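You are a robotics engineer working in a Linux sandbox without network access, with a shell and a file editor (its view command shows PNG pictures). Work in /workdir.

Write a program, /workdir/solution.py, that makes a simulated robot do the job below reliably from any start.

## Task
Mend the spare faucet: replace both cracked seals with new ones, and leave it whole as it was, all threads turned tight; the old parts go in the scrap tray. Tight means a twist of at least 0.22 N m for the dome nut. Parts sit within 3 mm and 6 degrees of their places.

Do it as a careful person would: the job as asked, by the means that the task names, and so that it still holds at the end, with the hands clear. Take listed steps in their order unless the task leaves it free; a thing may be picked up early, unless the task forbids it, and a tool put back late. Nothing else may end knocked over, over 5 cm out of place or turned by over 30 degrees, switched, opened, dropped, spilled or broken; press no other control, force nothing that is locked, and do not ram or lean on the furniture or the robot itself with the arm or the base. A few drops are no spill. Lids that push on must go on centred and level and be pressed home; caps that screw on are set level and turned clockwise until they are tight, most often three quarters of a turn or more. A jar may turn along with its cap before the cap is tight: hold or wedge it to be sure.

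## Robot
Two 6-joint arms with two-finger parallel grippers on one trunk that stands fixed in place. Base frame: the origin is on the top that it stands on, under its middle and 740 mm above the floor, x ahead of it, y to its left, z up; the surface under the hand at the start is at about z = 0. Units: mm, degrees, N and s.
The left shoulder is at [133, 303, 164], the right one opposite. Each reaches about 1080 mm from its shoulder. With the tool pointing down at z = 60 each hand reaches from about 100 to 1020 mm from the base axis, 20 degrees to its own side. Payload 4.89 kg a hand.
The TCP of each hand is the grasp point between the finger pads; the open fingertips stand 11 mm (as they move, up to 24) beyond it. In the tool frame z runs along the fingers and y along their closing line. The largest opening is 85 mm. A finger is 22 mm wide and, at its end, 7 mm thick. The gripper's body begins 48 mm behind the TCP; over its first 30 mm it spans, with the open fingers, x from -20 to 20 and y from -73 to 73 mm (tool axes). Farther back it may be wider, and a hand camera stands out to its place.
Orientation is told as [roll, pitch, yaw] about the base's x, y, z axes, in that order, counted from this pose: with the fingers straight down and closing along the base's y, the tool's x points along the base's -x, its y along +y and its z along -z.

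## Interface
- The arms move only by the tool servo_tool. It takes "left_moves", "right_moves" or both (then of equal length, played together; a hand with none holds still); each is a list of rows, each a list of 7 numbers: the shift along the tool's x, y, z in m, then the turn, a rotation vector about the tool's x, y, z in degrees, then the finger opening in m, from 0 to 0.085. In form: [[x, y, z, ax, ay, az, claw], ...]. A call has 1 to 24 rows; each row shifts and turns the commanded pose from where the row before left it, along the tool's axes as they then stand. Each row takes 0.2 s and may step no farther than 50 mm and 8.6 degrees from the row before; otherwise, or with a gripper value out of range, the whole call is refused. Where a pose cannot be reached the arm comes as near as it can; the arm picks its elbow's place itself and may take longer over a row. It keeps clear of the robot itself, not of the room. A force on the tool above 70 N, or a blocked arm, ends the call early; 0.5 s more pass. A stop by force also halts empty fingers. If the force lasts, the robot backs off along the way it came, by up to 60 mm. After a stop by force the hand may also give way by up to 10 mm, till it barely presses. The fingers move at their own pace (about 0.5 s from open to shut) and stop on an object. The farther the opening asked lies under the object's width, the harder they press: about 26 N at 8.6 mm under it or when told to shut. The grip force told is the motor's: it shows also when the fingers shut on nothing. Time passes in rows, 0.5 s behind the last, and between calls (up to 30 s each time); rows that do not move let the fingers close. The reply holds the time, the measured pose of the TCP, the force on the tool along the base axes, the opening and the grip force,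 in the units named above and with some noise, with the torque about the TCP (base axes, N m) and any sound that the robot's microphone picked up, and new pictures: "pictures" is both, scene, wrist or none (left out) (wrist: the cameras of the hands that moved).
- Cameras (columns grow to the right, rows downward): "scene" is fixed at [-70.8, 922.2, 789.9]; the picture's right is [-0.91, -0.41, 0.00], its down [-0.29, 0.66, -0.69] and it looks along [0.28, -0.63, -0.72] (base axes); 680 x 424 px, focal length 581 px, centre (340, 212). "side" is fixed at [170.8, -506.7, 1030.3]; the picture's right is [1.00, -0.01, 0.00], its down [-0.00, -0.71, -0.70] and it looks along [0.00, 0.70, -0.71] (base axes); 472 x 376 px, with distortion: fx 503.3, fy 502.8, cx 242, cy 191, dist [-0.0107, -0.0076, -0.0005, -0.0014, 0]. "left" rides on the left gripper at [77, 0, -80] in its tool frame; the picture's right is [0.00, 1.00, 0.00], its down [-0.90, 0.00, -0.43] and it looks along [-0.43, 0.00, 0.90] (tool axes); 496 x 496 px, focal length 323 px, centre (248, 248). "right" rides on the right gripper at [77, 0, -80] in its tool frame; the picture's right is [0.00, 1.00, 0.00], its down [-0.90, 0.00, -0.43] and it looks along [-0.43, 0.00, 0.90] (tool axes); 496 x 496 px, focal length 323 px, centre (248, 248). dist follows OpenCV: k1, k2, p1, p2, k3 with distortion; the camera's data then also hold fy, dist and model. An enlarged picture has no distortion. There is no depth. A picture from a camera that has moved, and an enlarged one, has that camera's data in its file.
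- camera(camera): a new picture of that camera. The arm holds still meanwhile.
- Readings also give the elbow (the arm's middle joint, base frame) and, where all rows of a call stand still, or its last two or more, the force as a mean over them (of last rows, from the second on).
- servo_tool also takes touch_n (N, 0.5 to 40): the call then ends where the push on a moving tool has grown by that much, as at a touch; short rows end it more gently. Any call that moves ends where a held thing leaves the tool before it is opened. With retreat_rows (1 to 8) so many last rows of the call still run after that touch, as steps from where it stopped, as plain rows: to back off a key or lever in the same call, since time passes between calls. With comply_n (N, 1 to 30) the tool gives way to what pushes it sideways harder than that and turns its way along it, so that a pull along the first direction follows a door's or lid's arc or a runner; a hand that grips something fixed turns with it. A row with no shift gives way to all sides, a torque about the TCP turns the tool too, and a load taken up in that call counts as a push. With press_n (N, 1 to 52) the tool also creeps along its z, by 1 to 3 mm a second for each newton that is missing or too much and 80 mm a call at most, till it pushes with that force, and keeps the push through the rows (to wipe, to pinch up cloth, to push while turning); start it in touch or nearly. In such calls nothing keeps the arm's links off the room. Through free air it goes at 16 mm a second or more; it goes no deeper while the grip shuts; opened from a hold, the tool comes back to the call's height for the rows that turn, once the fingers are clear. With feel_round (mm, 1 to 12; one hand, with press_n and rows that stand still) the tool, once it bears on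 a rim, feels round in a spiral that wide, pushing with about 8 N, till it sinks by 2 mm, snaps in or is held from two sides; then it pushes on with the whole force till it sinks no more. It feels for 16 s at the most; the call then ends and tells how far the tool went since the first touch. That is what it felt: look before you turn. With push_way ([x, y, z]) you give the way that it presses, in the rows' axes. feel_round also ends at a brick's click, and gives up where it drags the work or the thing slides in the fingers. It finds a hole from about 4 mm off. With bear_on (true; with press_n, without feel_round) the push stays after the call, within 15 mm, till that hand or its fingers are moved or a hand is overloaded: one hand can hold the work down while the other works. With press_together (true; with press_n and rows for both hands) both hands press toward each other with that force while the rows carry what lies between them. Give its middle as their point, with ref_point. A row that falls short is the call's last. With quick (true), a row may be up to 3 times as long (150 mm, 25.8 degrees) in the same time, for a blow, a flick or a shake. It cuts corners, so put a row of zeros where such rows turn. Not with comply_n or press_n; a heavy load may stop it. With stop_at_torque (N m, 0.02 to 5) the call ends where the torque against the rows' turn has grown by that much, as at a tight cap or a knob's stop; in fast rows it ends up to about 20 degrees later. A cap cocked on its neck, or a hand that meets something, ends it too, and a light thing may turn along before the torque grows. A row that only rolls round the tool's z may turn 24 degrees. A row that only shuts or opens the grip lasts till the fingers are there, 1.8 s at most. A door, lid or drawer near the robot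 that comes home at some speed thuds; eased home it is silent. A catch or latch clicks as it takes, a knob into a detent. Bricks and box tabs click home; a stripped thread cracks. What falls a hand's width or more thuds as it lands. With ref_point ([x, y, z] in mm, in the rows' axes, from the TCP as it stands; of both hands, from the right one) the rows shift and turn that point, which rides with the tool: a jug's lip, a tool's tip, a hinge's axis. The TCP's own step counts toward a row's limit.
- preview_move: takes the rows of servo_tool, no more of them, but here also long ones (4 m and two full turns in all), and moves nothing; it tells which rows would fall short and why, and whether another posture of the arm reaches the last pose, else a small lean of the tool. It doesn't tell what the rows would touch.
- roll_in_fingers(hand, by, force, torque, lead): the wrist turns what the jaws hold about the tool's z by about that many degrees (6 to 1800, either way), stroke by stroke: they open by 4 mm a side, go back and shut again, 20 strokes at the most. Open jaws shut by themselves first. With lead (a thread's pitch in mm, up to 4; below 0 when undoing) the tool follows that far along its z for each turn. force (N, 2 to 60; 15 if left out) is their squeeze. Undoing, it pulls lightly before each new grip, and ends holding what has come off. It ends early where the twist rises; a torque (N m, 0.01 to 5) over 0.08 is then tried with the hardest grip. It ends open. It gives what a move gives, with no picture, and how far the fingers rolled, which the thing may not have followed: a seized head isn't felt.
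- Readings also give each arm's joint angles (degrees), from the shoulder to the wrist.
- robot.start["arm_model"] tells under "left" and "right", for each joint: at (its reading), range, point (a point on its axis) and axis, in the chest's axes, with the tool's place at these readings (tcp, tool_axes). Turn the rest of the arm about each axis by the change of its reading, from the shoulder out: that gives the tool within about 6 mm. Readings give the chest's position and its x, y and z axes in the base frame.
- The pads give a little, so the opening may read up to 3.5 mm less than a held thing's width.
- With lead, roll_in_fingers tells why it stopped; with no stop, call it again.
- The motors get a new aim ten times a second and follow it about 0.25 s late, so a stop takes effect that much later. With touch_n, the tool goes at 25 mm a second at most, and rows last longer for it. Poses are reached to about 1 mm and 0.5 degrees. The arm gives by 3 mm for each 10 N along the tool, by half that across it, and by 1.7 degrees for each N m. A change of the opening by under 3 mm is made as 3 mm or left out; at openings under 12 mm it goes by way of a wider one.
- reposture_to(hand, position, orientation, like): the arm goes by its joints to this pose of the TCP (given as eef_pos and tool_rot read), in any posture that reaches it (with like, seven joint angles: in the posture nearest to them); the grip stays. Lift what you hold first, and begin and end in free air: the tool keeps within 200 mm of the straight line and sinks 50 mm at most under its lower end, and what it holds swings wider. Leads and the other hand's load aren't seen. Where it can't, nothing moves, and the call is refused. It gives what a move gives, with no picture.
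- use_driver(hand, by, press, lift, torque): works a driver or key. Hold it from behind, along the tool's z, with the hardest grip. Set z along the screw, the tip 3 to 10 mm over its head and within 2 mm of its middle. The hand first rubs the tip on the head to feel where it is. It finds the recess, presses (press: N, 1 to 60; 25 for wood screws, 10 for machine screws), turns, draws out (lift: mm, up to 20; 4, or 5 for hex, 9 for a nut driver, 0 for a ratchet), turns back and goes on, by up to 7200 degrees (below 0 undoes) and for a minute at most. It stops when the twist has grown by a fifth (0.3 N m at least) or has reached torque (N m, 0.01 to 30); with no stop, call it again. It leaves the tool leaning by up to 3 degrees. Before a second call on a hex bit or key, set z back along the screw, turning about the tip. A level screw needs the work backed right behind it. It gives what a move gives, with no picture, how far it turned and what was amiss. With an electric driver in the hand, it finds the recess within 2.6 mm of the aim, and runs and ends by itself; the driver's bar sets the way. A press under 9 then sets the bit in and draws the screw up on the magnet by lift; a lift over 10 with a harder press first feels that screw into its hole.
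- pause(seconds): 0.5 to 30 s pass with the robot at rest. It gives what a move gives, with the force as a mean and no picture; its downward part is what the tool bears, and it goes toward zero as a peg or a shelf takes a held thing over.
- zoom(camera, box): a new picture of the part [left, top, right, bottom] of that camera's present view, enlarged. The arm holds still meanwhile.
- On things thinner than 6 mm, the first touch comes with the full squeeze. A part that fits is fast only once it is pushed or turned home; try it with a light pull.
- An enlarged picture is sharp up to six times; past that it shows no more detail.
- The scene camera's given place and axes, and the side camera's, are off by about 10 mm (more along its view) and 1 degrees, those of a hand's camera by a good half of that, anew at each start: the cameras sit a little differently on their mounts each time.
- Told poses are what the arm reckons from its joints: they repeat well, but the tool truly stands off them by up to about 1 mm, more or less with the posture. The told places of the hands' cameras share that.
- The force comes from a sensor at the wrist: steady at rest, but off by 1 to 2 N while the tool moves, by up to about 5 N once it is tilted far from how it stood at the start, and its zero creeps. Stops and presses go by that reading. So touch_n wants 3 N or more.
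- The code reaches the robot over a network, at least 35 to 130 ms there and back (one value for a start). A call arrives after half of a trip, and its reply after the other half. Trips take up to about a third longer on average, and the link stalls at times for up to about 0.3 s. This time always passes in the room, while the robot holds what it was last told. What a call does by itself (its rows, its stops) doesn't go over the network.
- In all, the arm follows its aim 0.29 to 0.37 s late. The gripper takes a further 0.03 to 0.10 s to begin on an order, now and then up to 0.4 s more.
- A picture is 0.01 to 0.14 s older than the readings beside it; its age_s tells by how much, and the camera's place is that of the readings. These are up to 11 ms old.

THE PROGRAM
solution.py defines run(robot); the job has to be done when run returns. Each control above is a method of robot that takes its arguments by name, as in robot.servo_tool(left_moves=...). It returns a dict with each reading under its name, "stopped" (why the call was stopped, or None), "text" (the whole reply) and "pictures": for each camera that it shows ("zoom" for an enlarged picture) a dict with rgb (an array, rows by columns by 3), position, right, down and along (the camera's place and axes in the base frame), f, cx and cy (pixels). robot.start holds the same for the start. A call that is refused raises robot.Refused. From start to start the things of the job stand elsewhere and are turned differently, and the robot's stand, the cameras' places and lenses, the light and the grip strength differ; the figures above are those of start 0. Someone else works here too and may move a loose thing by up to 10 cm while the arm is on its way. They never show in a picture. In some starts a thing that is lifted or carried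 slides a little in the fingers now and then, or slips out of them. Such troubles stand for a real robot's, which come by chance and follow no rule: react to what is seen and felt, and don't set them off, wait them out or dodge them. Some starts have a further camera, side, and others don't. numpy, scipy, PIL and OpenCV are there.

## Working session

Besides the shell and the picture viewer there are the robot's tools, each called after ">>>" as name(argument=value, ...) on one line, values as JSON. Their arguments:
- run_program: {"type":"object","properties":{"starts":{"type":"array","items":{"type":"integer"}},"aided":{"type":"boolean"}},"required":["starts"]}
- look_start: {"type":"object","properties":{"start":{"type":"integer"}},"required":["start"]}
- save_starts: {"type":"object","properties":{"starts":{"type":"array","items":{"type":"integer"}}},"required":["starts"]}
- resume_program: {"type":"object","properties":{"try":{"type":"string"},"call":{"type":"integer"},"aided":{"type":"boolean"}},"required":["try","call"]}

Start 0 reads:
time_s: 0.0
left_eef_pos: [493.7, 531.7, 313.5]
left_tool_rot: [0.0, 0.1, 0.0]
left_ft_force: [0.0, 0.0, 0.0]
left_torque: [0.0, 0.0, 0.0]
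left_gripper_width: 85.2
left_gripper_force: 0.0
left_joint angles: [-31.8, -8.6, 0.0, 102.8, 94.1, 90.1, -31.7]
left_elbow: [9.9, 381.2, 583.9]
right_eef_pos: [385.8, 41.1, 335.1]
right_tool_rot: [0.0, 0.0, 0.0]
right_ft_force: [0.0, 0.0, 0.0]
right_torque: [0.0, 0.0, 0.0]
right_gripper_width: 85.2
right_gripper_force: 0.1
right_joint angles: [41.0, 7.6, 0.0, 83.6, 91.2, 90.0, 41.0]
right_elbow: [98.0, -377.9, 584.9]
chest position: [-0.0, 0.1, 164.1]
chest axes: [[1.0, 0.0, 0.0], [0.0, 1.0, 0.0], [0.0, 0.0, 1.0]]
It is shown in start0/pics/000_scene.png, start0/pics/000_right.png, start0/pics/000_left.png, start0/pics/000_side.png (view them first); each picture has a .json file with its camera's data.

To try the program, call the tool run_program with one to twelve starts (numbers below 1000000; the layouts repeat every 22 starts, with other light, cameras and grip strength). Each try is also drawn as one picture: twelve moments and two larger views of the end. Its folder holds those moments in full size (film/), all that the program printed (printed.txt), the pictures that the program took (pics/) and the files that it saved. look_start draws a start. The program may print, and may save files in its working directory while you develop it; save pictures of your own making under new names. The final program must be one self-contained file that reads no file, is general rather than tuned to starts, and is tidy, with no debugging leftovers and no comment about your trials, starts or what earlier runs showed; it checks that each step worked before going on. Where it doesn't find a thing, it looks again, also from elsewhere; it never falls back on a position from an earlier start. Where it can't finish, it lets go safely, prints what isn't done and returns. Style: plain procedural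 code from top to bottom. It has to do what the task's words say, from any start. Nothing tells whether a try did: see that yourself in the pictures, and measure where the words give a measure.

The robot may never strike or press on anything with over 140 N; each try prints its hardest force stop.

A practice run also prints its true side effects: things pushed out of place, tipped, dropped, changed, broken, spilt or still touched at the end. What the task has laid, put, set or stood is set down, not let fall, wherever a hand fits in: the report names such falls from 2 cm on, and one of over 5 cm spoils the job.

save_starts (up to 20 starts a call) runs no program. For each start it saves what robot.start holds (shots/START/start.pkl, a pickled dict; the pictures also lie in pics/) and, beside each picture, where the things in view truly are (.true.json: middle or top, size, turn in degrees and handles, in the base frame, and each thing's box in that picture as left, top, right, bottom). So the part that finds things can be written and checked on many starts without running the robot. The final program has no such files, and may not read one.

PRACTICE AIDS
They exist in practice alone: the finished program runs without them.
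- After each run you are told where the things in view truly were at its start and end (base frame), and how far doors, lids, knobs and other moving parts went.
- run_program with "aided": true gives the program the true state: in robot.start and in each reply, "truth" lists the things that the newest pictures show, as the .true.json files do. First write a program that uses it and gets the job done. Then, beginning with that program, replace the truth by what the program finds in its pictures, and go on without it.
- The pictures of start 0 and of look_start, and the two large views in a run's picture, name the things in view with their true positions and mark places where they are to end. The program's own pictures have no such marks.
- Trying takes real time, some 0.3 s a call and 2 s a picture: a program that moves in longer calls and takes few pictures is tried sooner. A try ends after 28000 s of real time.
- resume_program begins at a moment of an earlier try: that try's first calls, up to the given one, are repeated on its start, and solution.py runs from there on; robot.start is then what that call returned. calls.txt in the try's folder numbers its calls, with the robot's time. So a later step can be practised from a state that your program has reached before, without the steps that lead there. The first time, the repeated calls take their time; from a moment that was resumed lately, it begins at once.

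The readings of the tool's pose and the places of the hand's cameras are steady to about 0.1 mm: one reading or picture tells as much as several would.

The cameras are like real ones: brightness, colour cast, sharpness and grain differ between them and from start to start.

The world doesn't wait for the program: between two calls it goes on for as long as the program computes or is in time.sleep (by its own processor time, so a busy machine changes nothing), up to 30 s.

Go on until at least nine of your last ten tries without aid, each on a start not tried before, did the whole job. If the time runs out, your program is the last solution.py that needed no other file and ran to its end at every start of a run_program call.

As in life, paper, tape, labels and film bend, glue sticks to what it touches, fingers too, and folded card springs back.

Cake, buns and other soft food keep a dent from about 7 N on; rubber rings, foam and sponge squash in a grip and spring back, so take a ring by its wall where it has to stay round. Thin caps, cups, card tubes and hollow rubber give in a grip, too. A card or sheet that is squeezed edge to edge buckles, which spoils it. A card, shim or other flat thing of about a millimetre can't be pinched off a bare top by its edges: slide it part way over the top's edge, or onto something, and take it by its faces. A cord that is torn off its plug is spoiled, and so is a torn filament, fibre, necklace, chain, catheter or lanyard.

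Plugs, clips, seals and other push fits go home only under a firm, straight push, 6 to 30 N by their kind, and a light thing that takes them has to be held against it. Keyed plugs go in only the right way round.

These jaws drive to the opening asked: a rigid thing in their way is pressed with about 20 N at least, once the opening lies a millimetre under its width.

```bash
cd /workdir; ls -laR . | head -50; for f in start0/pics/*.json; do echo $f; cat $f; echo; done; nproc; free -g; python3 -V
```

```text
.:
total 16
drwxr-xr-x  4 agent agent 4096 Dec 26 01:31 .
drwxr-xr-x 22 root  root  4096 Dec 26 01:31 ..
drwxr-xr-x  2 agent agent 4096 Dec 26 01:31 pics
drwxr-xr-x  3 agent agent 4096 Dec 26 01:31 start0

./pics:
total 8
drwxr-xr-x 2 agent agent 4096 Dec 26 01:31 .
drwxr-xr-x 4 agent agent 4096 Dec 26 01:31 ..

./start0:
total 12
drwxr-xr-x 3 agent agent 4096 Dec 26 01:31 .
drwxr-xr-x 4 agent agent 4096 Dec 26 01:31 ..
drwxr-xr-x 2 agent agent 4096 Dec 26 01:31 pics

./start0/pics:
total 1308
drwxr-xr-x 2 agent agent   4096 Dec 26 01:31 .
drwxr-xr-x 3 agent agent   4096 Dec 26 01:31 ..
-rw-r--r-- 1 agent agent    193 Jan  1  1970 000_left.json
-rw-r--r-- 1 agent agent 286270 Jan  1  1970 000_left.png
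-rw-r--r-- 1 agent agent    190 Jan  1  1970 000_right.json
-rw-r--r-- 1 agent agent 324866 Jan  1  1970 000_right.png
-rw-r--r-- 1 agent agent    196 Jan  1  1970 000_scene.json
-rw-r--r-- 1 agent agent 421805 Jan  1  1970 000_scene.png
-rw-r--r-- 1 agent agent    274 Jan  1  1970 000_side.json
-rw-r--r-- 1 agent agent 275507 Jan  1  1970 000_side.png
start0/pics/000_left.json
{"position": [416.4, 531.1, 393.3], "right": [-0.0003, 1.0, 0.0019], "down": [0.9035, -0.0006, 0.4286], "along": [0.4286, 0.0019, -0.9035], "f": 322.8, "cx": 248.0, "cy": 248.0, "age_s": 0.027}
start0/pics/000_right.json
{"position": [309.3, 41.0, 414.9], "right": [0.0006, 1.0, 0.0011], "down": [0.9024, -0.001, 0.4309], "along": [0.4309, 0.0008, -0.9024], "f": 322.8, "cx": 248.0, "cy": 248.0, "age_s": 0.038}
start0/pics/000_scene.json
{"position": [-70.8, 922.2, 789.9], "right": [-0.9133, -0.4073, 0.0], "down": [-0.2933, 0.6577, -0.6939], "along": [0.2826, -0.6337, -0.7201], "f": 581.3, "cx": 340.0, "cy": 212.0, "age_s": 0.029}
start0/pics/000_side.json
{"position": [170.8, -506.7, 1030.3], "right": [1.0, -0.005, 0.0], "down": [-0.0036, -0.7116, -0.7026], "along": [0.0035, 0.7026, -0.7116], "f": 503.3, "cx": 242.0, "cy": 191.0, "fy": 502.8, "dist": [-0.0107, -0.0076, -0.0005, -0.0014, 0], "model": "radial", "age_s": 0.046}
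2
               total        used        free      shared  buff/cache   available
Mem:               3           0           3           0           0           3
Swap:              0           0           0
Python 3.13.15
```

View /workdir/start0/pics/000_scene.png

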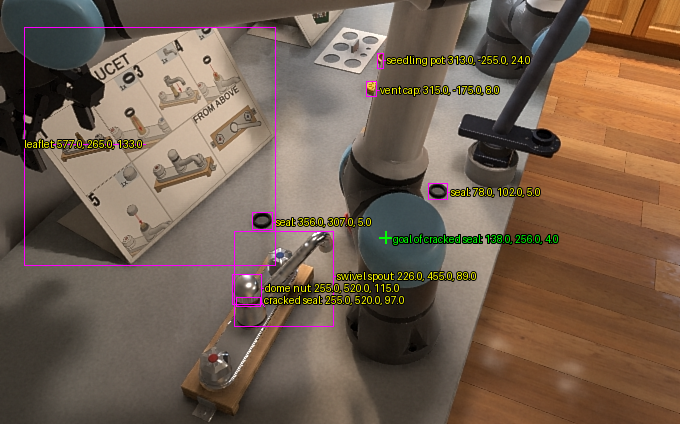

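View /workdir/start0/pics/000_right.png

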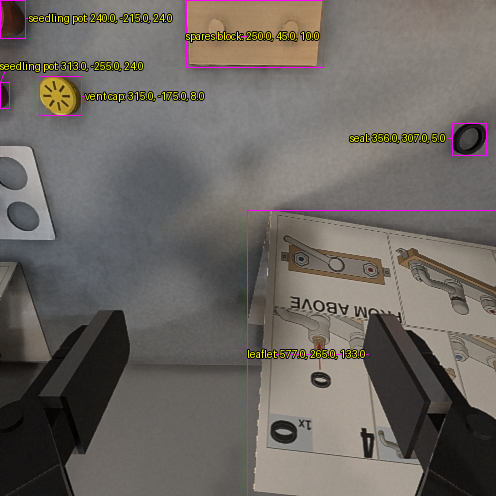

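View /workdir/start0/pics/000_left.png

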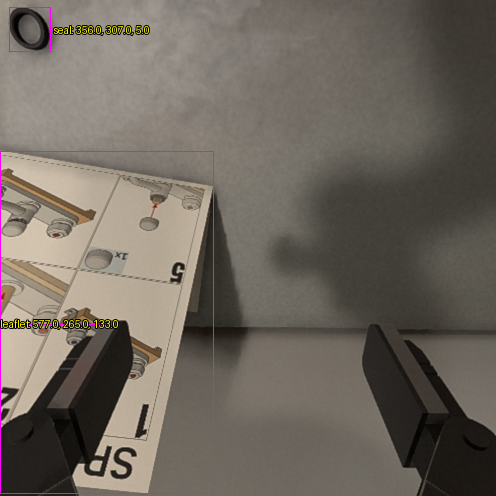

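View /workdir/start0/pics/000_side.png

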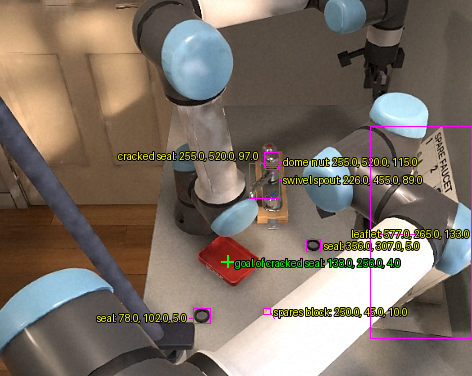

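>>> save_starts(starts=[0,1,2,3,4,5,6,7,8,9,10,11,12,13,14,15,16,17,18,19])

```text
shots/0: start.pkl, pics/000_scene.true.json, pics/000_right.true.json, pics/000_left.true.json, pics/000_side.true.json
shots/1: start.pkl, pics/000_scene.true.json, pics/000_right.true.json, pics/000_left.true.json, pics/000_side.true.json
shots/2: start.pkl, pics/000_scene.true.json, pics/000_right.true.json, pics/000_left.true.json, pics/000_side.true.json
shots/3: start.pkl, pics/000_scene.true.json, pics/000_right.true.json, pics/000_left.true.json, pics/000_side.true.json
shots/4: start.pkl, pics/000_scene.true.json, pics/000_right.true.json, pics/000_left.true.json, pics/000_side.true.json
shots/5: start.pkl, pics/000_scene.true.json, pics/000_right.true.json, pics/000_left.true.json, pics/000_side.true.json
shots/6: start.pkl, pics/000_scene.true.json, pics/000_right.true.json, pics/000_left.true.json, pics/000_side.true.json
shots/7: start.pkl, pics/000_scene.true.json, pics/000_right.true.json, pics/000_left.true.json, pics/000_side.true.json
shots/8: start.pkl, pics/000_scene.true.json, pics/000_right.true.json, pics/000_left.true.json, pics/000_side.true.json
shots/9: start.pkl, pics/000_scene.true.json, pics/000_right.true.json, pics/000_left.true.json, pics/000_side.true.json
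shots/10: start.pkl, pics/000_scene.true.json, pics/000_right.true.json, pics/000_left.true.json, pics/000_side.true.json
shots/11: start.pkl, pics/000_scene.true.json, pics/000_right.true.json, pics/000_left.true.json, pics/000_side.true.json
shots/12: start.pkl, pics/000_scene.true.json, pics/000_right.true.json, pics/000_left.true.json, pics/000_side.true.json
shots/13: start.pkl, pics/000_scene.true.json, pics/000_right.true.json, pics/000_left.true.json, pics/000_side.true.json
shots/14: start.pkl, pics/000_scene.true.json, pics/000_right.true.json, pics/000_left.true.json, pics/000_side.true.json
shots/15: start.pkl, pics/000_scene.true.json, pics/000_right.true.json, pics/000_left.true.json, pics/000_side.true.json
shots/16: start.pkl, pics/000_scene.true.json, pics/000_right.true.json, pics/000_left.true.json, pics/000_side.true.json
shots/17: start.pkl, pics/000_scene.true.json, pics/000_right.true.json, pics/000_left.true.json, pics/000_side.true.json
shots/18: start.pkl, pics/000_scene.true.json, pics/000_right.true.json, pics/000_left.true.json, pics/000_side.true.json
shots/19: start.pkl, pics/000_scene.true.json, pics/000_right.true.json, pics/000_left.true.json, pics/000_side.true.json
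```

>>> save_starts(starts=[20,21,22,23])

```text
shots/20: start.pkl, pics/000_scene.true.json, pics/000_right.true.json, pics/000_left.true.json, pics/000_side.true.json
shots/21: start.pkl, pics/000_scene.true.json, pics/000_right.true.json, pics/000_left.true.json, pics/000_side.true.json
shots/22: start.pkl, pics/000_scene.true.json, pics/000_right.true.json, pics/000_left.true.json, pics/000_side.true.json
shots/23: start.pkl, pics/000_scene.true.json, pics/000_right.true.json, pics/000_left.true.json, pics/000_side.true.json
```

```bash
cd /workdir; ls -R shots/0; cat shots/0/pics/000_scene.true.json; echo; cat shots/0/pics/000_side.true.json; echo; python3 -c "
import pickle
d=pickle.load(open('shots/0/start.pkl','rb'))
import pprint
for k,v in d.items():
    if k=='pictures':
        for c,p in v.items():
            print(c,{a:(b.shape if hasattr(b,'shape') and a=='rgb' else b) for a,b in p.items()})
    else: print(k, repr(v))
"
```

```text
shots/0:
pics
start.pkl

shots/0/pics:
000_left.json
000_left.png
000_left.true.json
000_right.json
000_right.png
000_right.true.json
000_scene.json
000_scene.png
000_scene.true.json
000_side.json
000_side.png
000_side.true.json
{"time_s": 0.0, "things": [{"name": "seal", "centre": [78.0, 102.0, 5.0], "size": [36.0, 36.0, 10.0], "yaw": 112.0, "tilt": 0, "foot_top_z": [0.0, 10.0], "box": [428, 183, 447, 199]}, {"name": "swivel spout", "centre": [226.0, 455.0, 89.0], "size": [188.0, 46.0, 78.0], "yaw": -114.0, "tilt": 0, "foot_top_z": [50.0, 128.0], "box": [234, 231, 333, 326]}, {"name": "seal", "centre": [356.0, 307.0, 5.0], "size": [36.0, 36.0, 10.0], "yaw": 36.0, "tilt": 0, "foot_top_z": [0.0, 10.0], "box": [252, 212, 272, 229]}, {"name": "dome nut", "centre": [255.0, 520.0, 115.0], "size": [40.0, 40.0, 27.0], "yaw": -90.0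, "tilt": 0, "foot_top_z": [102.0, 129.0], "box": [232, 274, 261, 304]}, {"name": "cracked seal", "centre": [255.0, 520.0, 97.0], "size": [36.0, 36.0, 10.0], "yaw": -90.0, "tilt": 0, "foot_top_z": [92.0, 102.0], "box": [236, 297, 260, 306]}, {"name": "fix scrap", "top": [138.0, 256.0, 4.0], "size": [124.0, 94.0], "yaw": -43.0}, {"name": "spares block", "centre": [250.0, 45.0, 10.0], "size": [140.0, 64.0, 20.0], "yaw": -90.0, "tilt": 0, "foot_top_z": [0.0, 20.0]}, {"name": "leaflet", "centre": [577.0, 265.0, 133.0], "size": [420.0, 193.0, 265.0], "yaw": -99.0, "tilt": 0, "foot_top_z": [0.0, 265.0], "box": [24, 27, 275, 265]}, {"name": "vent cap", "centre": [315.0, -175.0, 8.0], "size": [40.0, 40.0, 16.0], "yaw": -90.0, "tilt": 0, "foot_top_z": [0.0, 16.0], "box": [366, 81, 376, 96]}, {"name": "seedling pot", "centre": [240.0, -215.0, 24.0], "size": [49.0, 49.0, 48.0], "yaw": -90.0, "tilt": 0, "foot_top_z": [0.0, 48.0]}, {"name": "seedling pot", "centre": [313.0, -255.0, 24.0], "size": [49.0, 49.0, 48.0], "yaw": -90.0, "tilt": 0, "foot_top_z": [0.0, 48.0], "box": [377, 53, 383, 68]}]}
{"time_s": 0.0, "things": [{"name": "seal", "centre": [78.0, 102.0, 5.0], "size": [36.0, 36.0, 10.0], "yaw": 112.0, "tilt": 0, "foot_top_z": [0.0, 10.0], "box": [193, 308, 210, 323]}, {"name": "swivel spout", "centre": [226.0, 455.0, 89.0], "size": [188.0, 46.0, 78.0], "yaw": -114.0, "tilt": 0, "foot_top_z": [50.0, 128.0], "box": [249, 163, 279, 198]}, {"name": "seal", "centre": [356.0, 307.0, 5.0], "size": [36.0, 36.0, 10.0], "yaw": 36.0, "tilt": 0, "foot_top_z": [0.0, 10.0], "box": [306, 239, 320, 251]}, {"name": "dome nut", "centre": [255.0, 520.0, 115.0], "size": [40.0, 40.0, 27.0], "yaw": -90.0, "tilt": 0, "foot_top_z": [102.0, 129.0], "box": [264, 152, 279, 167]}, {"name": "cracked seal",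 "centre": [255.0, 520.0, 97.0], "size": [36.0, 36.0, 10.0], "yaw": -90.0, "tilt": 0, "foot_top_z": [92.0, 102.0], "box": [265, 165, 278, 169]}, {"name": "fix scrap", "top": [138.0, 256.0, 4.0], "size": [124.0, 94.0], "yaw": -43.0}, {"name": "spares block", "centre": [250.0, 45.0, 10.0], "size": [140.0, 64.0, 20.0], "yaw": -90.0, "tilt": 0, "foot_top_z": [0.0, 20.0], "box": [263, 308, 270, 314]}, {"name": "leaflet", "centre": [577.0, 265.0, 133.0], "size": [420.0, 193.0, 265.0], "yaw": -99.0, "tilt": 0, "foot_top_z": [0.0, 265.0], "box": [370, 126, 471, 338]}, {"name": "vent cap", "centre": [315.0, -175.0, 8.0], "size": [40.0, 40.0, 16.0], "yaw": -90.0, "tilt": 0, "foot_top_z": [0.0, 16.0]}, {"name": "seedling pot", "centre": [240.0, -215.0, 24.0], "size": [49.0, 49.0, 48.0], "yaw": -90.0, "tilt": 0, "foot_top_z": [0.0, 48.0]}, {"name": "seedling pot", "centre": [313.0, -255.0, 24.0], "size": [49.0, 49.0, 48.0], "yaw": -90.0, "tilt": 0, "foot_top_z": [0.0, 48.0]}]}
stopped None
text 'time_s: 0.0\nleft_eef_pos: [493.7, 531.7, 313.5]\nleft_tool_rot: [0.0, 0.1, 0.0]\nleft_ft_force: [0.0, 0.0, 0.0]\nleft_torque: [0.0, 0.0, 0.0]\nleft_gripper_width: 85.2\nleft_gripper_force: 0.0\nleft_joint angles: [-31.8, -8.6, 0.0, 102.8, 94.1, 90.1, -31.7]\nleft_elbow: [9.9, 381.2, 583.9]\nright_eef_pos: [385.8, 41.1, 335.1]\nright_tool_rot: [0.0, 0.0, 0.0]\nright_ft_force: [0.0, 0.0, 0.0]\nright_torque: [0.0, 0.0, 0.0]\nright_gripper_width: 85.2\nright_gripper_force: 0.1\nright_joint angles: [41.0, 7.6, 0.0, 83.6, 91.2, 90.0, 41.0]\nright_elbow: [98.0, -377.9, 584.9]\nchest position: [-0.0, 0.1, 164.1]\nchest axes: [[1.0, 0.0, 0.0], [0.0, 1.0, 0.0], [0.0, 0.0, 1.0]]'
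time_s 0.0
left_eef_pos [493.7, 531.7, 313.5]
left_tool_rot [0.0, 0.1, 0.0]
left_ft_force [0.0, 0.0, 0.0]
left_torque [0.0, 0.0, 0.0]
left_gripper_width 85.2
left_gripper_force 0.0
left_joint angles [-31.8, -8.6, 0.0, 102.8, 94.1, 90.1, -31.7]
left_elbow [9.9, 381.2, 583.9]
right_eef_pos [385.8, 41.1, 335.1]
right_tool_rot [0.0, 0.0, 0.0]
right_ft_force [0.0, 0.0, 0.0]
right_torque [0.0, 0.0, 0.0]
right_gripper_width 85.2
right_gripper_force 0.1
right_joint angles [41.0, 7.6, 0.0, 83.6, 91.2, 90.0, 41.0]
right_elbow [98.0, -377.9, 584.9]
chest position [-0.0, 0.1, 164.1]
chest axes [[1.0, 0.0, 0.0], [0.0, 1.0, 0.0], [0.0, 0.0, 1.0]]
scene {'position': array([-70.8, 922.2, 789.9]), 'right': array([-0.9133, -0.4073,  0.    ]), 'down': array([-0.2933,  0.6577, -0.6939]), 'along': array([ 0.2826, -0.6337, -0.7201]), 'f': 581.3, 'cx': 340.0, 'cy': 212.0, 'age_s': 0.029, 'rgb': (424, 680, 3)}
right {'position': array([309.3,  41. , 414.9]), 'right': array([6.0e-04, 1.0e+00, 1.1e-03]), 'down': array([ 0.9024, -0.001 ,  0.4309]), 'along': array([ 4.309e-01,  8.000e-04, -9.024e-01]), 'f': 322.8, 'cx': 248.0, 'cy': 248.0, 'age_s': 0.038, 'rgb': (496, 496, 3)}
left {'position': array([416.4, 531.1, 393.3]), 'right': array([-3.0e-04,  1.0e+00,  1.9e-03]), 'down': array([ 9.035e-01, -6.000e-04,  4.286e-01]), 'along': array([ 0.4286,  0.0019, -0.9035]), 'f': 322.8, 'cx': 248.0, 'cy': 248.0, 'age_s': 0.027, 'rgb': (496, 496, 3)}
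side {'position': array([ 170.8, -506.7, 1030.3]), 'right': array([ 1.   , -0.005,  0.   ]), 'down': array([-0.0036, -0.7116, -0.7026]), 'along': array([ 0.0035,  0.7026, -0.7116]), 'f': 503.3, 'cx': 242.0, 'cy': 191.0, 'fy': 502.8, 'dist': array([-0.0107, -0.0076, -0.0005, -0.0014,  0.    ]), 'model': 'radial', 'age_s': 0.046, 'rgb': (376, 472, 3)}
arm_model {'left': {'at': [-31.77, -8.56, 0.0, 102.77, 94.14, 90.09, -31.74], 'range': [[-170.0, 170.0], [-95.0, 112.0], [0.0, 0.0], [2.0, 164.0], [-66.0, 273.0], [-170.0, 170.0], [-175.0, 175.0]], 'point': [[60.0, 420.0, 0.0], [132.7, 302.7, 0.0], [132.7, 302.7, 0.0], [9.9, 380.7, 420.3], [342.3, 586.6, 391.5], [409.1, 478.6, 391.5], [494.0, 531.4, 291.4]], 'axis': [[0.0, 0.0, -1.0], [-0.5266, 0.8501, 0.0], [0.0, 0.0, 0.0], [-0.5266, 0.8501, 0.0], [0.5266, -0.8501, 0.0], [0.8501, 0.5266, -0.0012], [0.0019, -0.0007, 1.0]], 'slides': [False, False, False, False, False, False, False], 'tcp': [493.7, 531.5, 149.4], 'tool_axes': [[-1.0, -0.0007, 0.0019], [-0.0007, 1.0, 0.0007], [-0.0019, 0.0007, -1.0]]}, 'right': {'at': [41.02, 7.64, 0.0, 83.55, 91.22, 90.02, 41.05], 'range': [[-170.0, 170.0], [-95.0, 112.0], [0.0, 0.0], [2.0, 164.0], [-66.0, 273.0], [-170.0, 170.0], [-175.0, 175.0]], 'point': [[60.0, -420.0, 0.0], [-30.6, -315.9, 0.0], [-30.6, -315.9, 0.0], [98.0, -377.6, 421.3], [393.7, -120.4, 413.1], [310.4, -24.6, 413.1], [385.9, 41.1, 313.1]], 'axis': [[0.0, 0.0, 1.0], [-0.6564, 0.7545, 0.0], [0.0, 0.0, 0.0], [-0.6564, 0.7545, 0.0], [0.6564, -0.7545, 0.0], [-0.7545, -0.6564, -0.0004], [0.0005, 0.0001, -1.0]], 'slides': [False, False, False, False, False, False, False], 'tcp': [385.9, 41.1, 171.1], 'tool_axes': [[-1.0, 0.0005, -0.0005], [0.0005, 1.0, 0.0001], [0.0005, 0.0001, -1.0]]}}
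```

```bash
cd /workdir; python3 -c "
from PIL import Image
ims=[Image.open(f'shots/{i}/pics/000_scene.png') for i in range(24)]
print([i.size for i in ims])
for k in range(4):
    W=Image.new('RGB',(680*2,424*3))
    for j in range(6):
        W.paste(ims[k*6+j],((j%2)*680,(j//2)*424))
    W.save(f'pics/m_scene{k}.png')
"; pip list 2>/dev/null
```

```text
[(680, 424), (680, 424), (680, 424), (680, 424), (680, 424), (680, 424), (680, 424), (680, 424), (680, 424), (680, 424), (680, 424), (680, 424), (680, 424), (680, 424), (680, 424), (680, 424), (680, 424), (680, 424), (680, 424), (680, 424), (680, 424), (680, 424), (680, 424), (680, 424)]
```

View /workdir/pics/m_scene0.png

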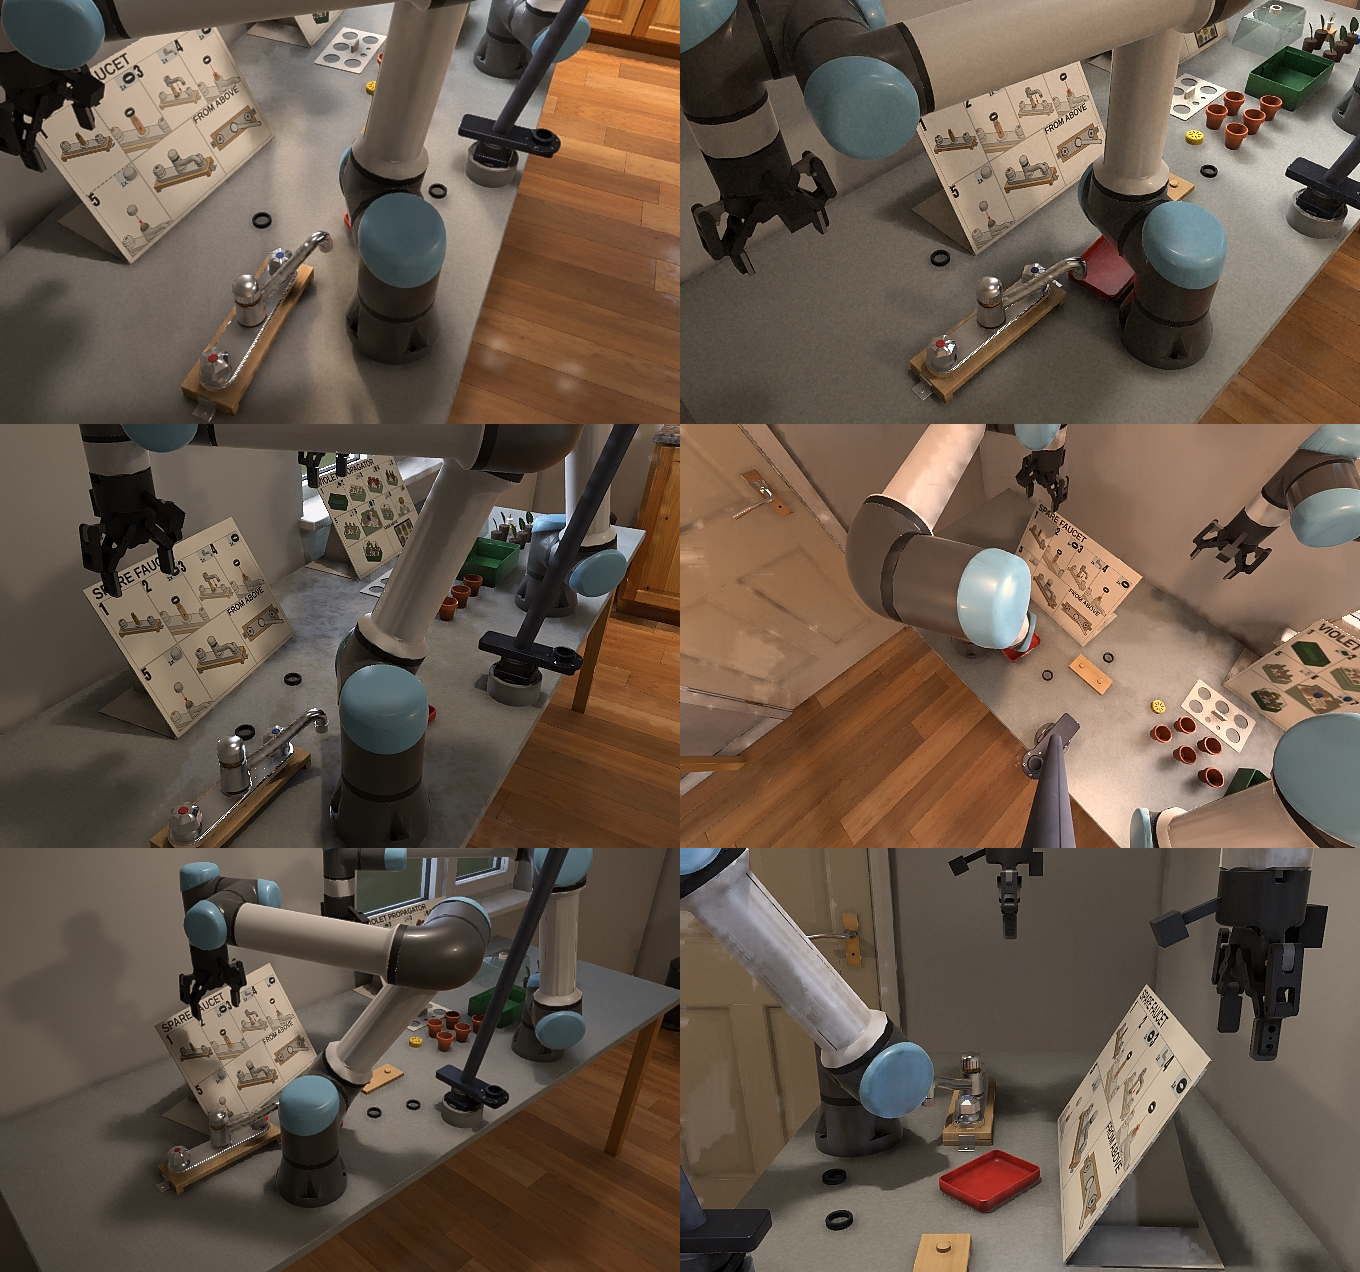

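View /workdir/pics/m_scene1.png

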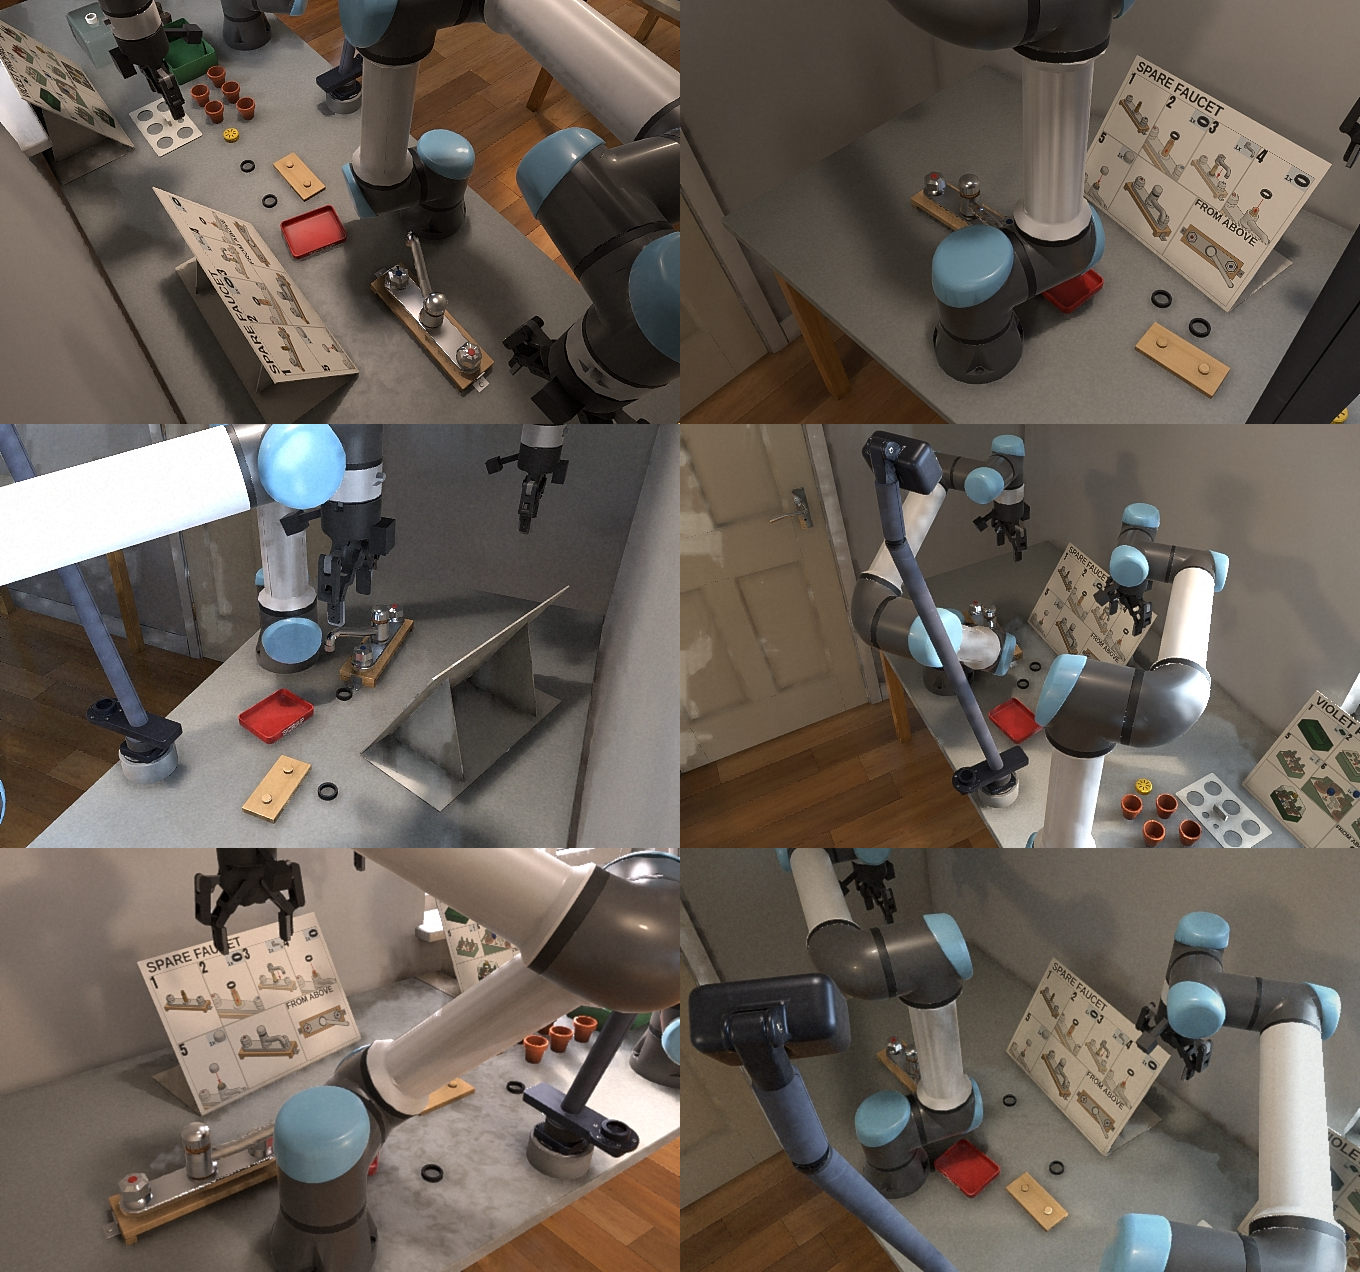

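```bash
cd /workdir; cat > tr.py <<'E'
import json,glob,pickle,sys
import numpy as np
def truth(i):
    T={}
    for f in sorted(glob.glob(f'shots/{i}/pics/*.true.json')):
        for t in json.load(open(f))['things']:
            c=t.get('centre',t.get('top'))
            T[(t['name'],tuple(c))]=t
    return list(T.values())
if __name__=='__main__':
  for i in range(24):
    d=pickle.load(open(f'shots/{i}/start.pkl','rb'))
    print('==',i,list(d['pictures']), d['left_eef_pos'],d['right_eef_pos'],'scene',d['pictures']['scene']['position'], 'base',d['arm_model']['left']['point'][0],d['arm_model']['right']['point'][0], d['chest position'])
    print('  ', '; '.join(f"{t['name']} {[int(v) for v in t.get('centre',t.get('top'))]} y{int(t['yaw'])}" for t in sorted(truth(i),key=lambda t:t['name'])))
E
python3 tr.py
```

```text
== 0 ['scene', 'right', 'left', 'side'] [493.7, 531.7, 313.5] [385.8, 41.1, 335.1] scene [-70.8 922.2 789.9] base [60.0, 420.0, 0.0] [60.0, -420.0, 0.0] [-0.0, 0.1, 164.1]
   cracked seal [255, 520, 97] y-90; dome nut [255, 520, 115] y-90; fix scrap [138, 256, 4] y-43; leaflet [577, 265, 133] y-99; seal [78, 102, 5] y112; seal [356, 307, 5] y36; seedling pot [240, -215, 24] y-90; seedling pot [313, -255, 24] y-90; spares block [250, 45, 10] y-90; swivel spout [226, 455, 89] y-114; vent cap [315, -175, 8] y-90
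== 1 ['scene', 'right', 'left', 'side'] [347.2, 846.2, 312.8] [386.3, 42.3, 332.1] scene [-193.9  982.5  801.4] base [60.0, 420.0, 0.0] [60.0, -420.0, 0.0] [-0.1, 0.0, 163.8]
   cracked seal [255, 620, 97] y-90; dome nut [255, 620, 115] y-90; fix scrap [205, 379, 4] y96; leaflet [503, 315, 133] y-89; pot deck [435, -225, 13] y-90; seal [445, 573, 5] y-29; seal [226, 7, 5] y22; seedling pot [313, -155, 24] y-90; seedling pot [240, -115, 24] y-90; seedling pot [240, -195, 24] y-90; seedling pot [313, -235, 24] y-90; spares block [250, 145, 10] y-90; swivel spout [226, 555, 89] y-114; vent cap [315, -75, 8] y-90
== 2 ['scene', 'right', 'left', 'side'] [406.6, 503.2, 342.2] [380.8, 75.8, 392.4] scene [-246.1  966.6  676.1] base [60.0, 420.0, 0.0] [60.0, -420.0, 0.0] [-0.0, 0.2, 164.2]
   cracked seal [255, 520, 97] y-90; dome nut [255, 520, 115] y-90; fix scrap [147, 213, 4] y-99; leaflet [571, 267, 133] y-83; seal [391, 203, 5] y-143; seal [360, 386, 5] y-31; spares block [250, 45, 10] y-90; swivel spout [226, 455, 89] y-114
== 3 ['scene', 'right', 'left', 'side'] [413.7, 458.6, 339.5] [561.4, 3.0, 326.2] scene [-113.1   49.4  829. ] base [60.0, 420.0, 0.0] [60.0, -420.0, 0.0] [0.1, 0.2, 164.0]
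   dome nut [255, 520, 115] y-90; fix scrap [162, 296, 4] y-8; leaflet [423, 327, 133] y-94; scrap tray [162, 296, 11] y-8; seal [342, 36, 5] y-170; seal [146, 144, 5] y-133; spares block [250, 45, 10] y-90; swivel spout [226, 455, 89] y-114; vent cap [315, -175, 8] y-90
== 4 ['scene', 'right', 'left', 'side'] [349.3, 439.0, 310.5] [383.8, 60.0, 329.5] scene [-680.8  970.9  862.6] base [60.0, 420.0, 0.0] [60.0, -420.0, 0.0] [0.2, 0.1, 164.1]
   cracked seal [255, 520, 97] y-90; dome nut [255, 520, 115] y-90; fix scrap [219, 295, 4] y76; leaflet [463, 327, 133] y-72; scrap tray [219, 295, 11] y76; seal [106, 59, 5] y-153; seal [147, 155, 5] y-96; seedling pot [240, -215, 24] y-90; seedling pot [313, -255, 24] y-90; spares block [250, 45, 10] y-90; swivel spout [226, 455, 89] y-114; vent cap [315, -175, 8] y-90
== 5 ['scene', 'right', 'left', 'side'] [332.6, 451.8, 362.6] [561.1, 8.1, 307.6] scene [ 343.7 -543.7  467.1] base [60.0, 420.0, 0.0] [60.0, -420.0, 0.0] [0.2, -0.1, 164.0]
   cracked seal [255, 520, 97] y-90; dome nut [255, 520, 115] y-90; fix scrap [301, 252, 4] y-132; leaflet [504, 267, 133] y-93; scrap tray [301, 252, 11] y-132; seal [99, 157, 5] y-112; seal [58, 274, 5] y-44; spares block [250, 45, 10] y-90; swivel spout [226, 455, 89] y-114
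== 6 ['scene', 'right', 'left', 'side'] [346.8, 844.9, 387.5] [466.4, 89.9, 344.3] scene [603.1 817.9 937.8] base [60.0, 420.0, 0.0] [60.0, -420.0, 0.0] [-0.2, 0.2, 163.8]
   cracked seal [255, 620, 97] y-90; dome nut [255, 620, 115] y-90; fix scrap [315, 302, 4] y167; leaflet [517, 400, 133] y-91; scrap tray [315, 302, 11] y167; seal [333, 39, 5] y118; seal [347, 164, 5] y-50; seedling pot [313, -155, 24] y-90; seedling pot [240, -115, 24] y-90; spares block [250, 145, 10] y-90; swivel spout [226, 555, 89] y-114; vent cap [315, -75, 8] y-90
== 7 ['scene', 'right', 'left', 'side'] [347.6, 848.5, 391.8] [387.9, 16.8, 383.9] scene [-308.7   14.5  830.7] base [60.0, 420.0, 0.0] [60.0, -420.0, 0.0] [0.0, -0.1, 164.0]
   cracked seal [255, 620, 97] y-90; dome nut [255, 620, 115] y-90; fix scrap [255, 396, 4] y82; leaflet [524, 312, 133] y-103; seal [336, 232, 5] y-139; seal [325, 151, 5] y162; seedling pot [313, -155, 24] y-90; seedling pot [240, -115, 24] y-90; seedling pot [240, -195, 24] y-90; seedling pot [313, -235, 24] y-90; spares block [250, 145, 10] y-90; swivel spout [226, 555, 89] y-114; vent cap [315, -75, 8] y-90
== 8 ['scene', 'right', 'left', 'side'] [536.2, 588.5, 357.9] [383.3, 63.1, 410.7] scene [ 669.5 -574.8  805.1] base [60.0, 420.0, 0.0] [60.0, -420.0, 0.0] [0.1, -0.1, 164.1]
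   cracked seal [255, 520, 97] y-90; dome nut [255, 520, 115] y-90; fix scrap [153, 208, 4] y72; leaflet [514, 345, 133] y-111; seal [247, 336, 5] y76; seal [334, 74, 5] y-114; spares block [250, 45, 10] y-90; swivel spout [226, 455, 89] y-114
== 9 ['scene', 'right', 'left', 'side'] [257.8, 398.9, 400.2] [383.8, 56.5, 348.5] scene [-383.7 -743.1 1238.6] base [60.0, 420.0, 0.0] [60.0, -420.0, 0.0] [-0.0, -0.1, 164.0]
   cracked seal [255, 520, 97] y-90; dome nut [255, 520, 115] y-90; fix scrap [145, 167, 4] y100; leaflet [491, 316, 133] y-90; scrap tray [145, 167, 11] y100; seal [307, 328, 5] y-157; seal [238, 283, 5] y22; seedling pot [240, -215, 24] y-90; spares block [250, 45, 10] y-90; swivel spout [226, 455, 89] y-114; vent cap [315, -175, 8] y-90
== 10 ['scene', 'right', 'left', 'side'] [266.9, 392.6, 384.4] [473.8, 30.3, 402.7] scene [-449.4  717.5  664. ] base [60.0, 420.0, 0.0] [60.0, -420.0, 0.0] [0.1, -0.1, 164.2]
   cracked seal [255, 520, 97] y-90; dome nut [255, 520, 115] y-90; fix scrap [212, 274, 4] y-41; leaflet [573, 263, 133] y-79; scrap tray [212, 274, 11] y-41; seal [86, 200, 5] y-116; seal [183, -100, 5] y30; swivel spout [226, 455, 89] y-114
== 11 ['scene', 'right', 'left', 'side'] [345.7, 842.3, 367.9] [472.5, 46.6, 395.6] scene [-200.  -321.9 1172.9] base [60.0, 420.0, 0.0] [60.0, -420.0, 0.0] [-0.1, -0.0, 163.8]
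   cracked seal [255, 620, 97] y-90; dome nut [255, 620, 115] y-90; fix scrap [184, 312, 4] y-84; leaflet [571, 325, 133] y-96; seal [345, 178, 5] y90; seal [392, 404, 5] y3; swivel spout [226, 555, 89] y-114; vent cap [315, -75, 8] y-90
== 12 ['scene', 'right', 'left', 'side'] [260.6, 396.9, 308.4] [383.4, 59.4, 352.4] scene [-34.4 906.3 816.3] base [60.0, 420.0, 0.0] [60.0, -420.0, 0.0] [-0.2, -0.2, 164.2]
   cracked seal [255, 520, 97] y-90; dome nut [255, 520, 115] y-90; fix scrap [312, 261, 4] y-94; leaflet [598, 294, 133] y-84; scrap tray [312, 261, 11] y-94; seal [175, 320, 5] y129; seal [31, 171, 5] y-10; spares block [250, 45, 10] y-90; swivel spout [226, 455, 89] y-114; vent cap [315, -175, 8] y-90
== 13 ['scene', 'right', 'left', 'side'] [346.2, 844.3, 304.1] [384.7, 52.9, 311.2] scene [-114.    55.6  832.5] base [60.0, 420.0, 0.0] [60.0, -420.0, 0.0] [0.1, 0.1, 163.9]
   cracked seal [255, 620, 97] y-90; dome nut [255, 620, 115] y-90; fix scrap [302, 415, 4] y36; leaflet [516, 275, 133] y-91; pot deck [435, -225, 13] y-90; seal [170, 367, 5] y100; seal [235, 278, 5] y71; seedling pot [313, -155, 24] y-90; seedling pot [240, -115, 24] y-90; seedling pot [240, -195, 24] y-90; seedling pot [313, -235, 24] y-90; spares block [250, 145, 10] y-90; swivel spout [226, 555, 89] y-114; vent cap [315, -75, 8] y-90
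== 14 ['scene', 'right', 'left', 'side'] [392.0, 483.6, 358.6] [560.3, 29.8, 319.1] scene [381.7 972.8 837. ] base [60.0, 420.0, 0.0] [60.0, -420.0, 0.0] [0.1, -0.2, 163.9]
   cracked seal [255, 520, 97] y-90; dome nut [255, 520, 115] y-90; fix scrap [347, 335, 4] y-90; leaflet [552, 302, 133] y-84; scrap tray [347, 335, 11] y-90; seal [212, 191, 5] y-64; seal [346, 91, 5] y82; spares block [250, 45, 10] y-90; swivel spout [226, 455, 89] y-114; vent cap [315, -175, 8] y-90
== 15 ['scene', 'right', 'left', 'side'] [335.5, 449.8, 401.5] [466.3, 88.1, 335.9] scene [  80.7  301.3 1040.7] base [60.0, 420.0, 0.0] [60.0, -420.0, 0.0] [-0.0, 0.1, 163.8]
   dome nut [255, 520, 115] y-90; fix scrap [164, 304, 4] y-179; leaflet [587, 252, 133] y-99; seal [347, 113, 5] y-28; seal [103, 179, 5] y-150; spares block [250, 45, 10] y-90; swivel spout [226, 455, 89] y-114; vent cap [315, -175, 8] y-90
== 16 ['scene', 'right', 'left', 'side'] [502.3, 577.6, 347.9] [386.8, 39.2, 314.3] scene [  39.9 -199.5  799.2] base [60.0, 420.0, 0.0] [60.0, -420.0, 0.0] [-0.1, 0.0, 164.0]
   cracked seal [255, 520, 97] y-90; dome nut [255, 520, 115] y-90; fix scrap [181, 221, 4] y165; leaflet [550, 307, 133] y-77; scrap tray [181, 221, 11] y165; seal [323, 191, 5] y120; seal [162, 50, 5] y6; seedling pot [240, -215, 24] y-90; seedling pot [313, -255, 24] y-90; spares block [250, 45, 10] y-90; swivel spout [226, 455, 89] y-114; vent cap [315, -175, 8] y-90
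== 17 ['scene', 'right', 'left', 'side'] [347.1, 845.3, 371.0] [558.6, 52.3, 304.7] scene [-239.1 -182.3 1265.4] base [60.0, 420.0, 0.0] [60.0, -420.0, 0.0] [0.0, -0.0, 163.9]
   cracked seal [255, 620, 97] y-90; dome nut [255, 620, 115] y-90; fix scrap [229, 354, 4] y-56; leaflet [564, 327, 133] y-94; pot deck [435, -225, 13] y-90; seal [140, 133, 5] y69; seal [390, 116, 5] y90; spares block [250, 145, 10] y-90; swivel spout [226, 555, 89] y-114; vent cap [315, -75, 8] y-90
== 18 ['scene', 'right', 'left', 'side'] [315.2, 788.3, 333.9] [387.2, 29.6, 347.1] scene [-289.8  -35.4  746.3] base [60.0, 420.0, 0.0] [60.0, -420.0, 0.0] [-0.1, 0.1, 163.9]
   cracked seal [255, 620, 97] y-90; dome nut [255, 620, 115] y-90; fix scrap [199, 324, 4] y41; leaflet [572, 332, 133] y-102; pot deck [435, -225, 13] y-90; seal [339, 251, 5] y-21; seal [104, 144, 5] y167; seedling pot [313, -155, 24] y-90; seedling pot [240, -115, 24] y-90; seedling pot [240, -195, 24] y-90; seedling pot [313, -235, 24] y-90; spares block [250, 145, 10] y-90; swivel spout [226, 555, 89] y-114; vent cap [315, -75, 8] y-90
== 19 ['scene', 'right', 'left', 'side'] [346.6, 843.6, 394.4] [467.0, 82.8, 310.6] scene [-377.8  939.6  772.3] base [60.0, 420.0, 0.0] [60.0, -420.0, 0.0] [-0.1, -0.1, 164.0]
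   cracked seal [255, 620, 97] y-90; dome nut [255, 620, 115] y-90; fix scrap [141, 181, 4] y89; leaflet [491, 410, 133] y-86; pot deck [435, -225, 13] y-90; seal [207, 427, 5] y160; seal [259, 300, 5] y120; seedling pot [313, -155, 24] y-90; seedling pot [240, -115, 24] y-90; spares block [250, 145, 10] y-90; swivel spout [226, 555, 89] y-114; vent cap [315, -75, 8] y-90
== 20 ['scene', 'right', 'left', 'side'] [404.8, 496.9, 357.1] [560.4, 21.7, 304.3] scene [  62.2 -227.9  849.5] base [60.0, 420.0, 0.0] [60.0, -420.0, 0.0] [-0.0, 0.1, 164.2]
   cracked seal [255, 520, 97] y-90; dome nut [255, 520, 115] y-90; fix scrap [288, 204, 4] y-23; leaflet [572, 330, 133] y-84; scrap tray [288, 204, 11] y-23; seal [365, 87, 5] y-174; seal [167, 227, 5] y115; spares block [250, 45, 10] y-90; swivel spout [226, 455, 89] y-114
== 21 ['scene', 'right', 'left', 'side'] [261.3, 397.0, 414.0] [386.8, 41.0, 397.9] scene [ -92.2 -222.9  891.3] base [60.0, 420.0, 0.0] [60.0, -420.0, 0.0] [-0.1, -0.0, 163.8]
   dome nut [255, 520, 115] y-90; fix scrap [226, 246, 4] y-151; leaflet [455, 307, 133] y-93; scrap tray [226, 246, 11] y-151; seal [97, 91, 5] y124; seal [214, -73, 5] y0; spares block [250, 45, 10] y-90; swivel spout [226, 455, 89] y-114; vent cap [315, -175, 8] y-90
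== 22 ['scene', 'right', 'left', 'side'] [343.3, 443.1, 333.9] [387.5, 25.1, 366.9] scene [-131.7 -189.1  808.6] base [60.0, 420.0, 0.0] [60.0, -420.0, 0.0] [0.0, 0.1, 164.1]
   cracked seal [255, 520, 97] y-90; dome nut [255, 520, 115] y-90; fix scrap [138, 256, 4] y-43; leaflet [577, 265, 133] y-99; scrap tray [138, 256, 11] y-43; seal [78, 102, 5] y112; seal [356, 307, 5] y36; seedling pot [240, -215, 24] y-90; seedling pot [313, -255, 24] y-90; spares block [250, 45, 10] y-90; swivel spout [226, 455, 89] y-114; vent cap [315, -175, 8] y-90
== 23 ['scene', 'right', 'left', 'side'] [346.1, 842.4, 312.7] [386.1, 41.8, 409.2] scene [-169.1 -236.9 1224. ] base [60.0, 420.0, 0.0] [60.0, -420.0, 0.0] [-0.0, -0.1, 164.1]
   cracked seal [255, 620, 97] y-90; dome nut [255, 620, 115] y-90; fix scrap [205, 379, 4] y96; leaflet [503, 315, 133] y-89; seal [445, 573, 5] y-29; seal [226, 7, 5] y22; seedling pot [313, -155, 24] y-90; seedling pot [240, -115, 24] y-90; spares block [250, 145, 10] y-90; swivel spout [226, 555, 89] y-114; vent cap [315, -75, 8] y-90
```

```bash
cd /workdir; cat > solution.py <<'E'
import numpy as np
def run(robot):
    r=robot.zoom(camera='scene', box=[410,50,660,320])
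    print(r['text']); print({k:v for k,v in r['pictures']['zoom'].items() if k!='rgb'}, r['pictures']['zoom']['rgb'].shape)
    robot.zoom(camera='scene', box=[410,60,530,180])
    robot.zoom(camera='scene', box=[480,90,600,210])
    robot.zoom(camera='scene', box=[530,130,650,250])
    robot.zoom(camera='scene', box=[400,140,520,260])
    robot.zoom(camera='scene', box=[480,190,600,310])
    robot.zoom(camera='scene', box=[220,150,340,260])
    robot.zoom(camera='scene', box=[440,270,560,400])
    print([m for m in dir(robot) if not m.startswith('_')])
E
```

```text
(no output)
```

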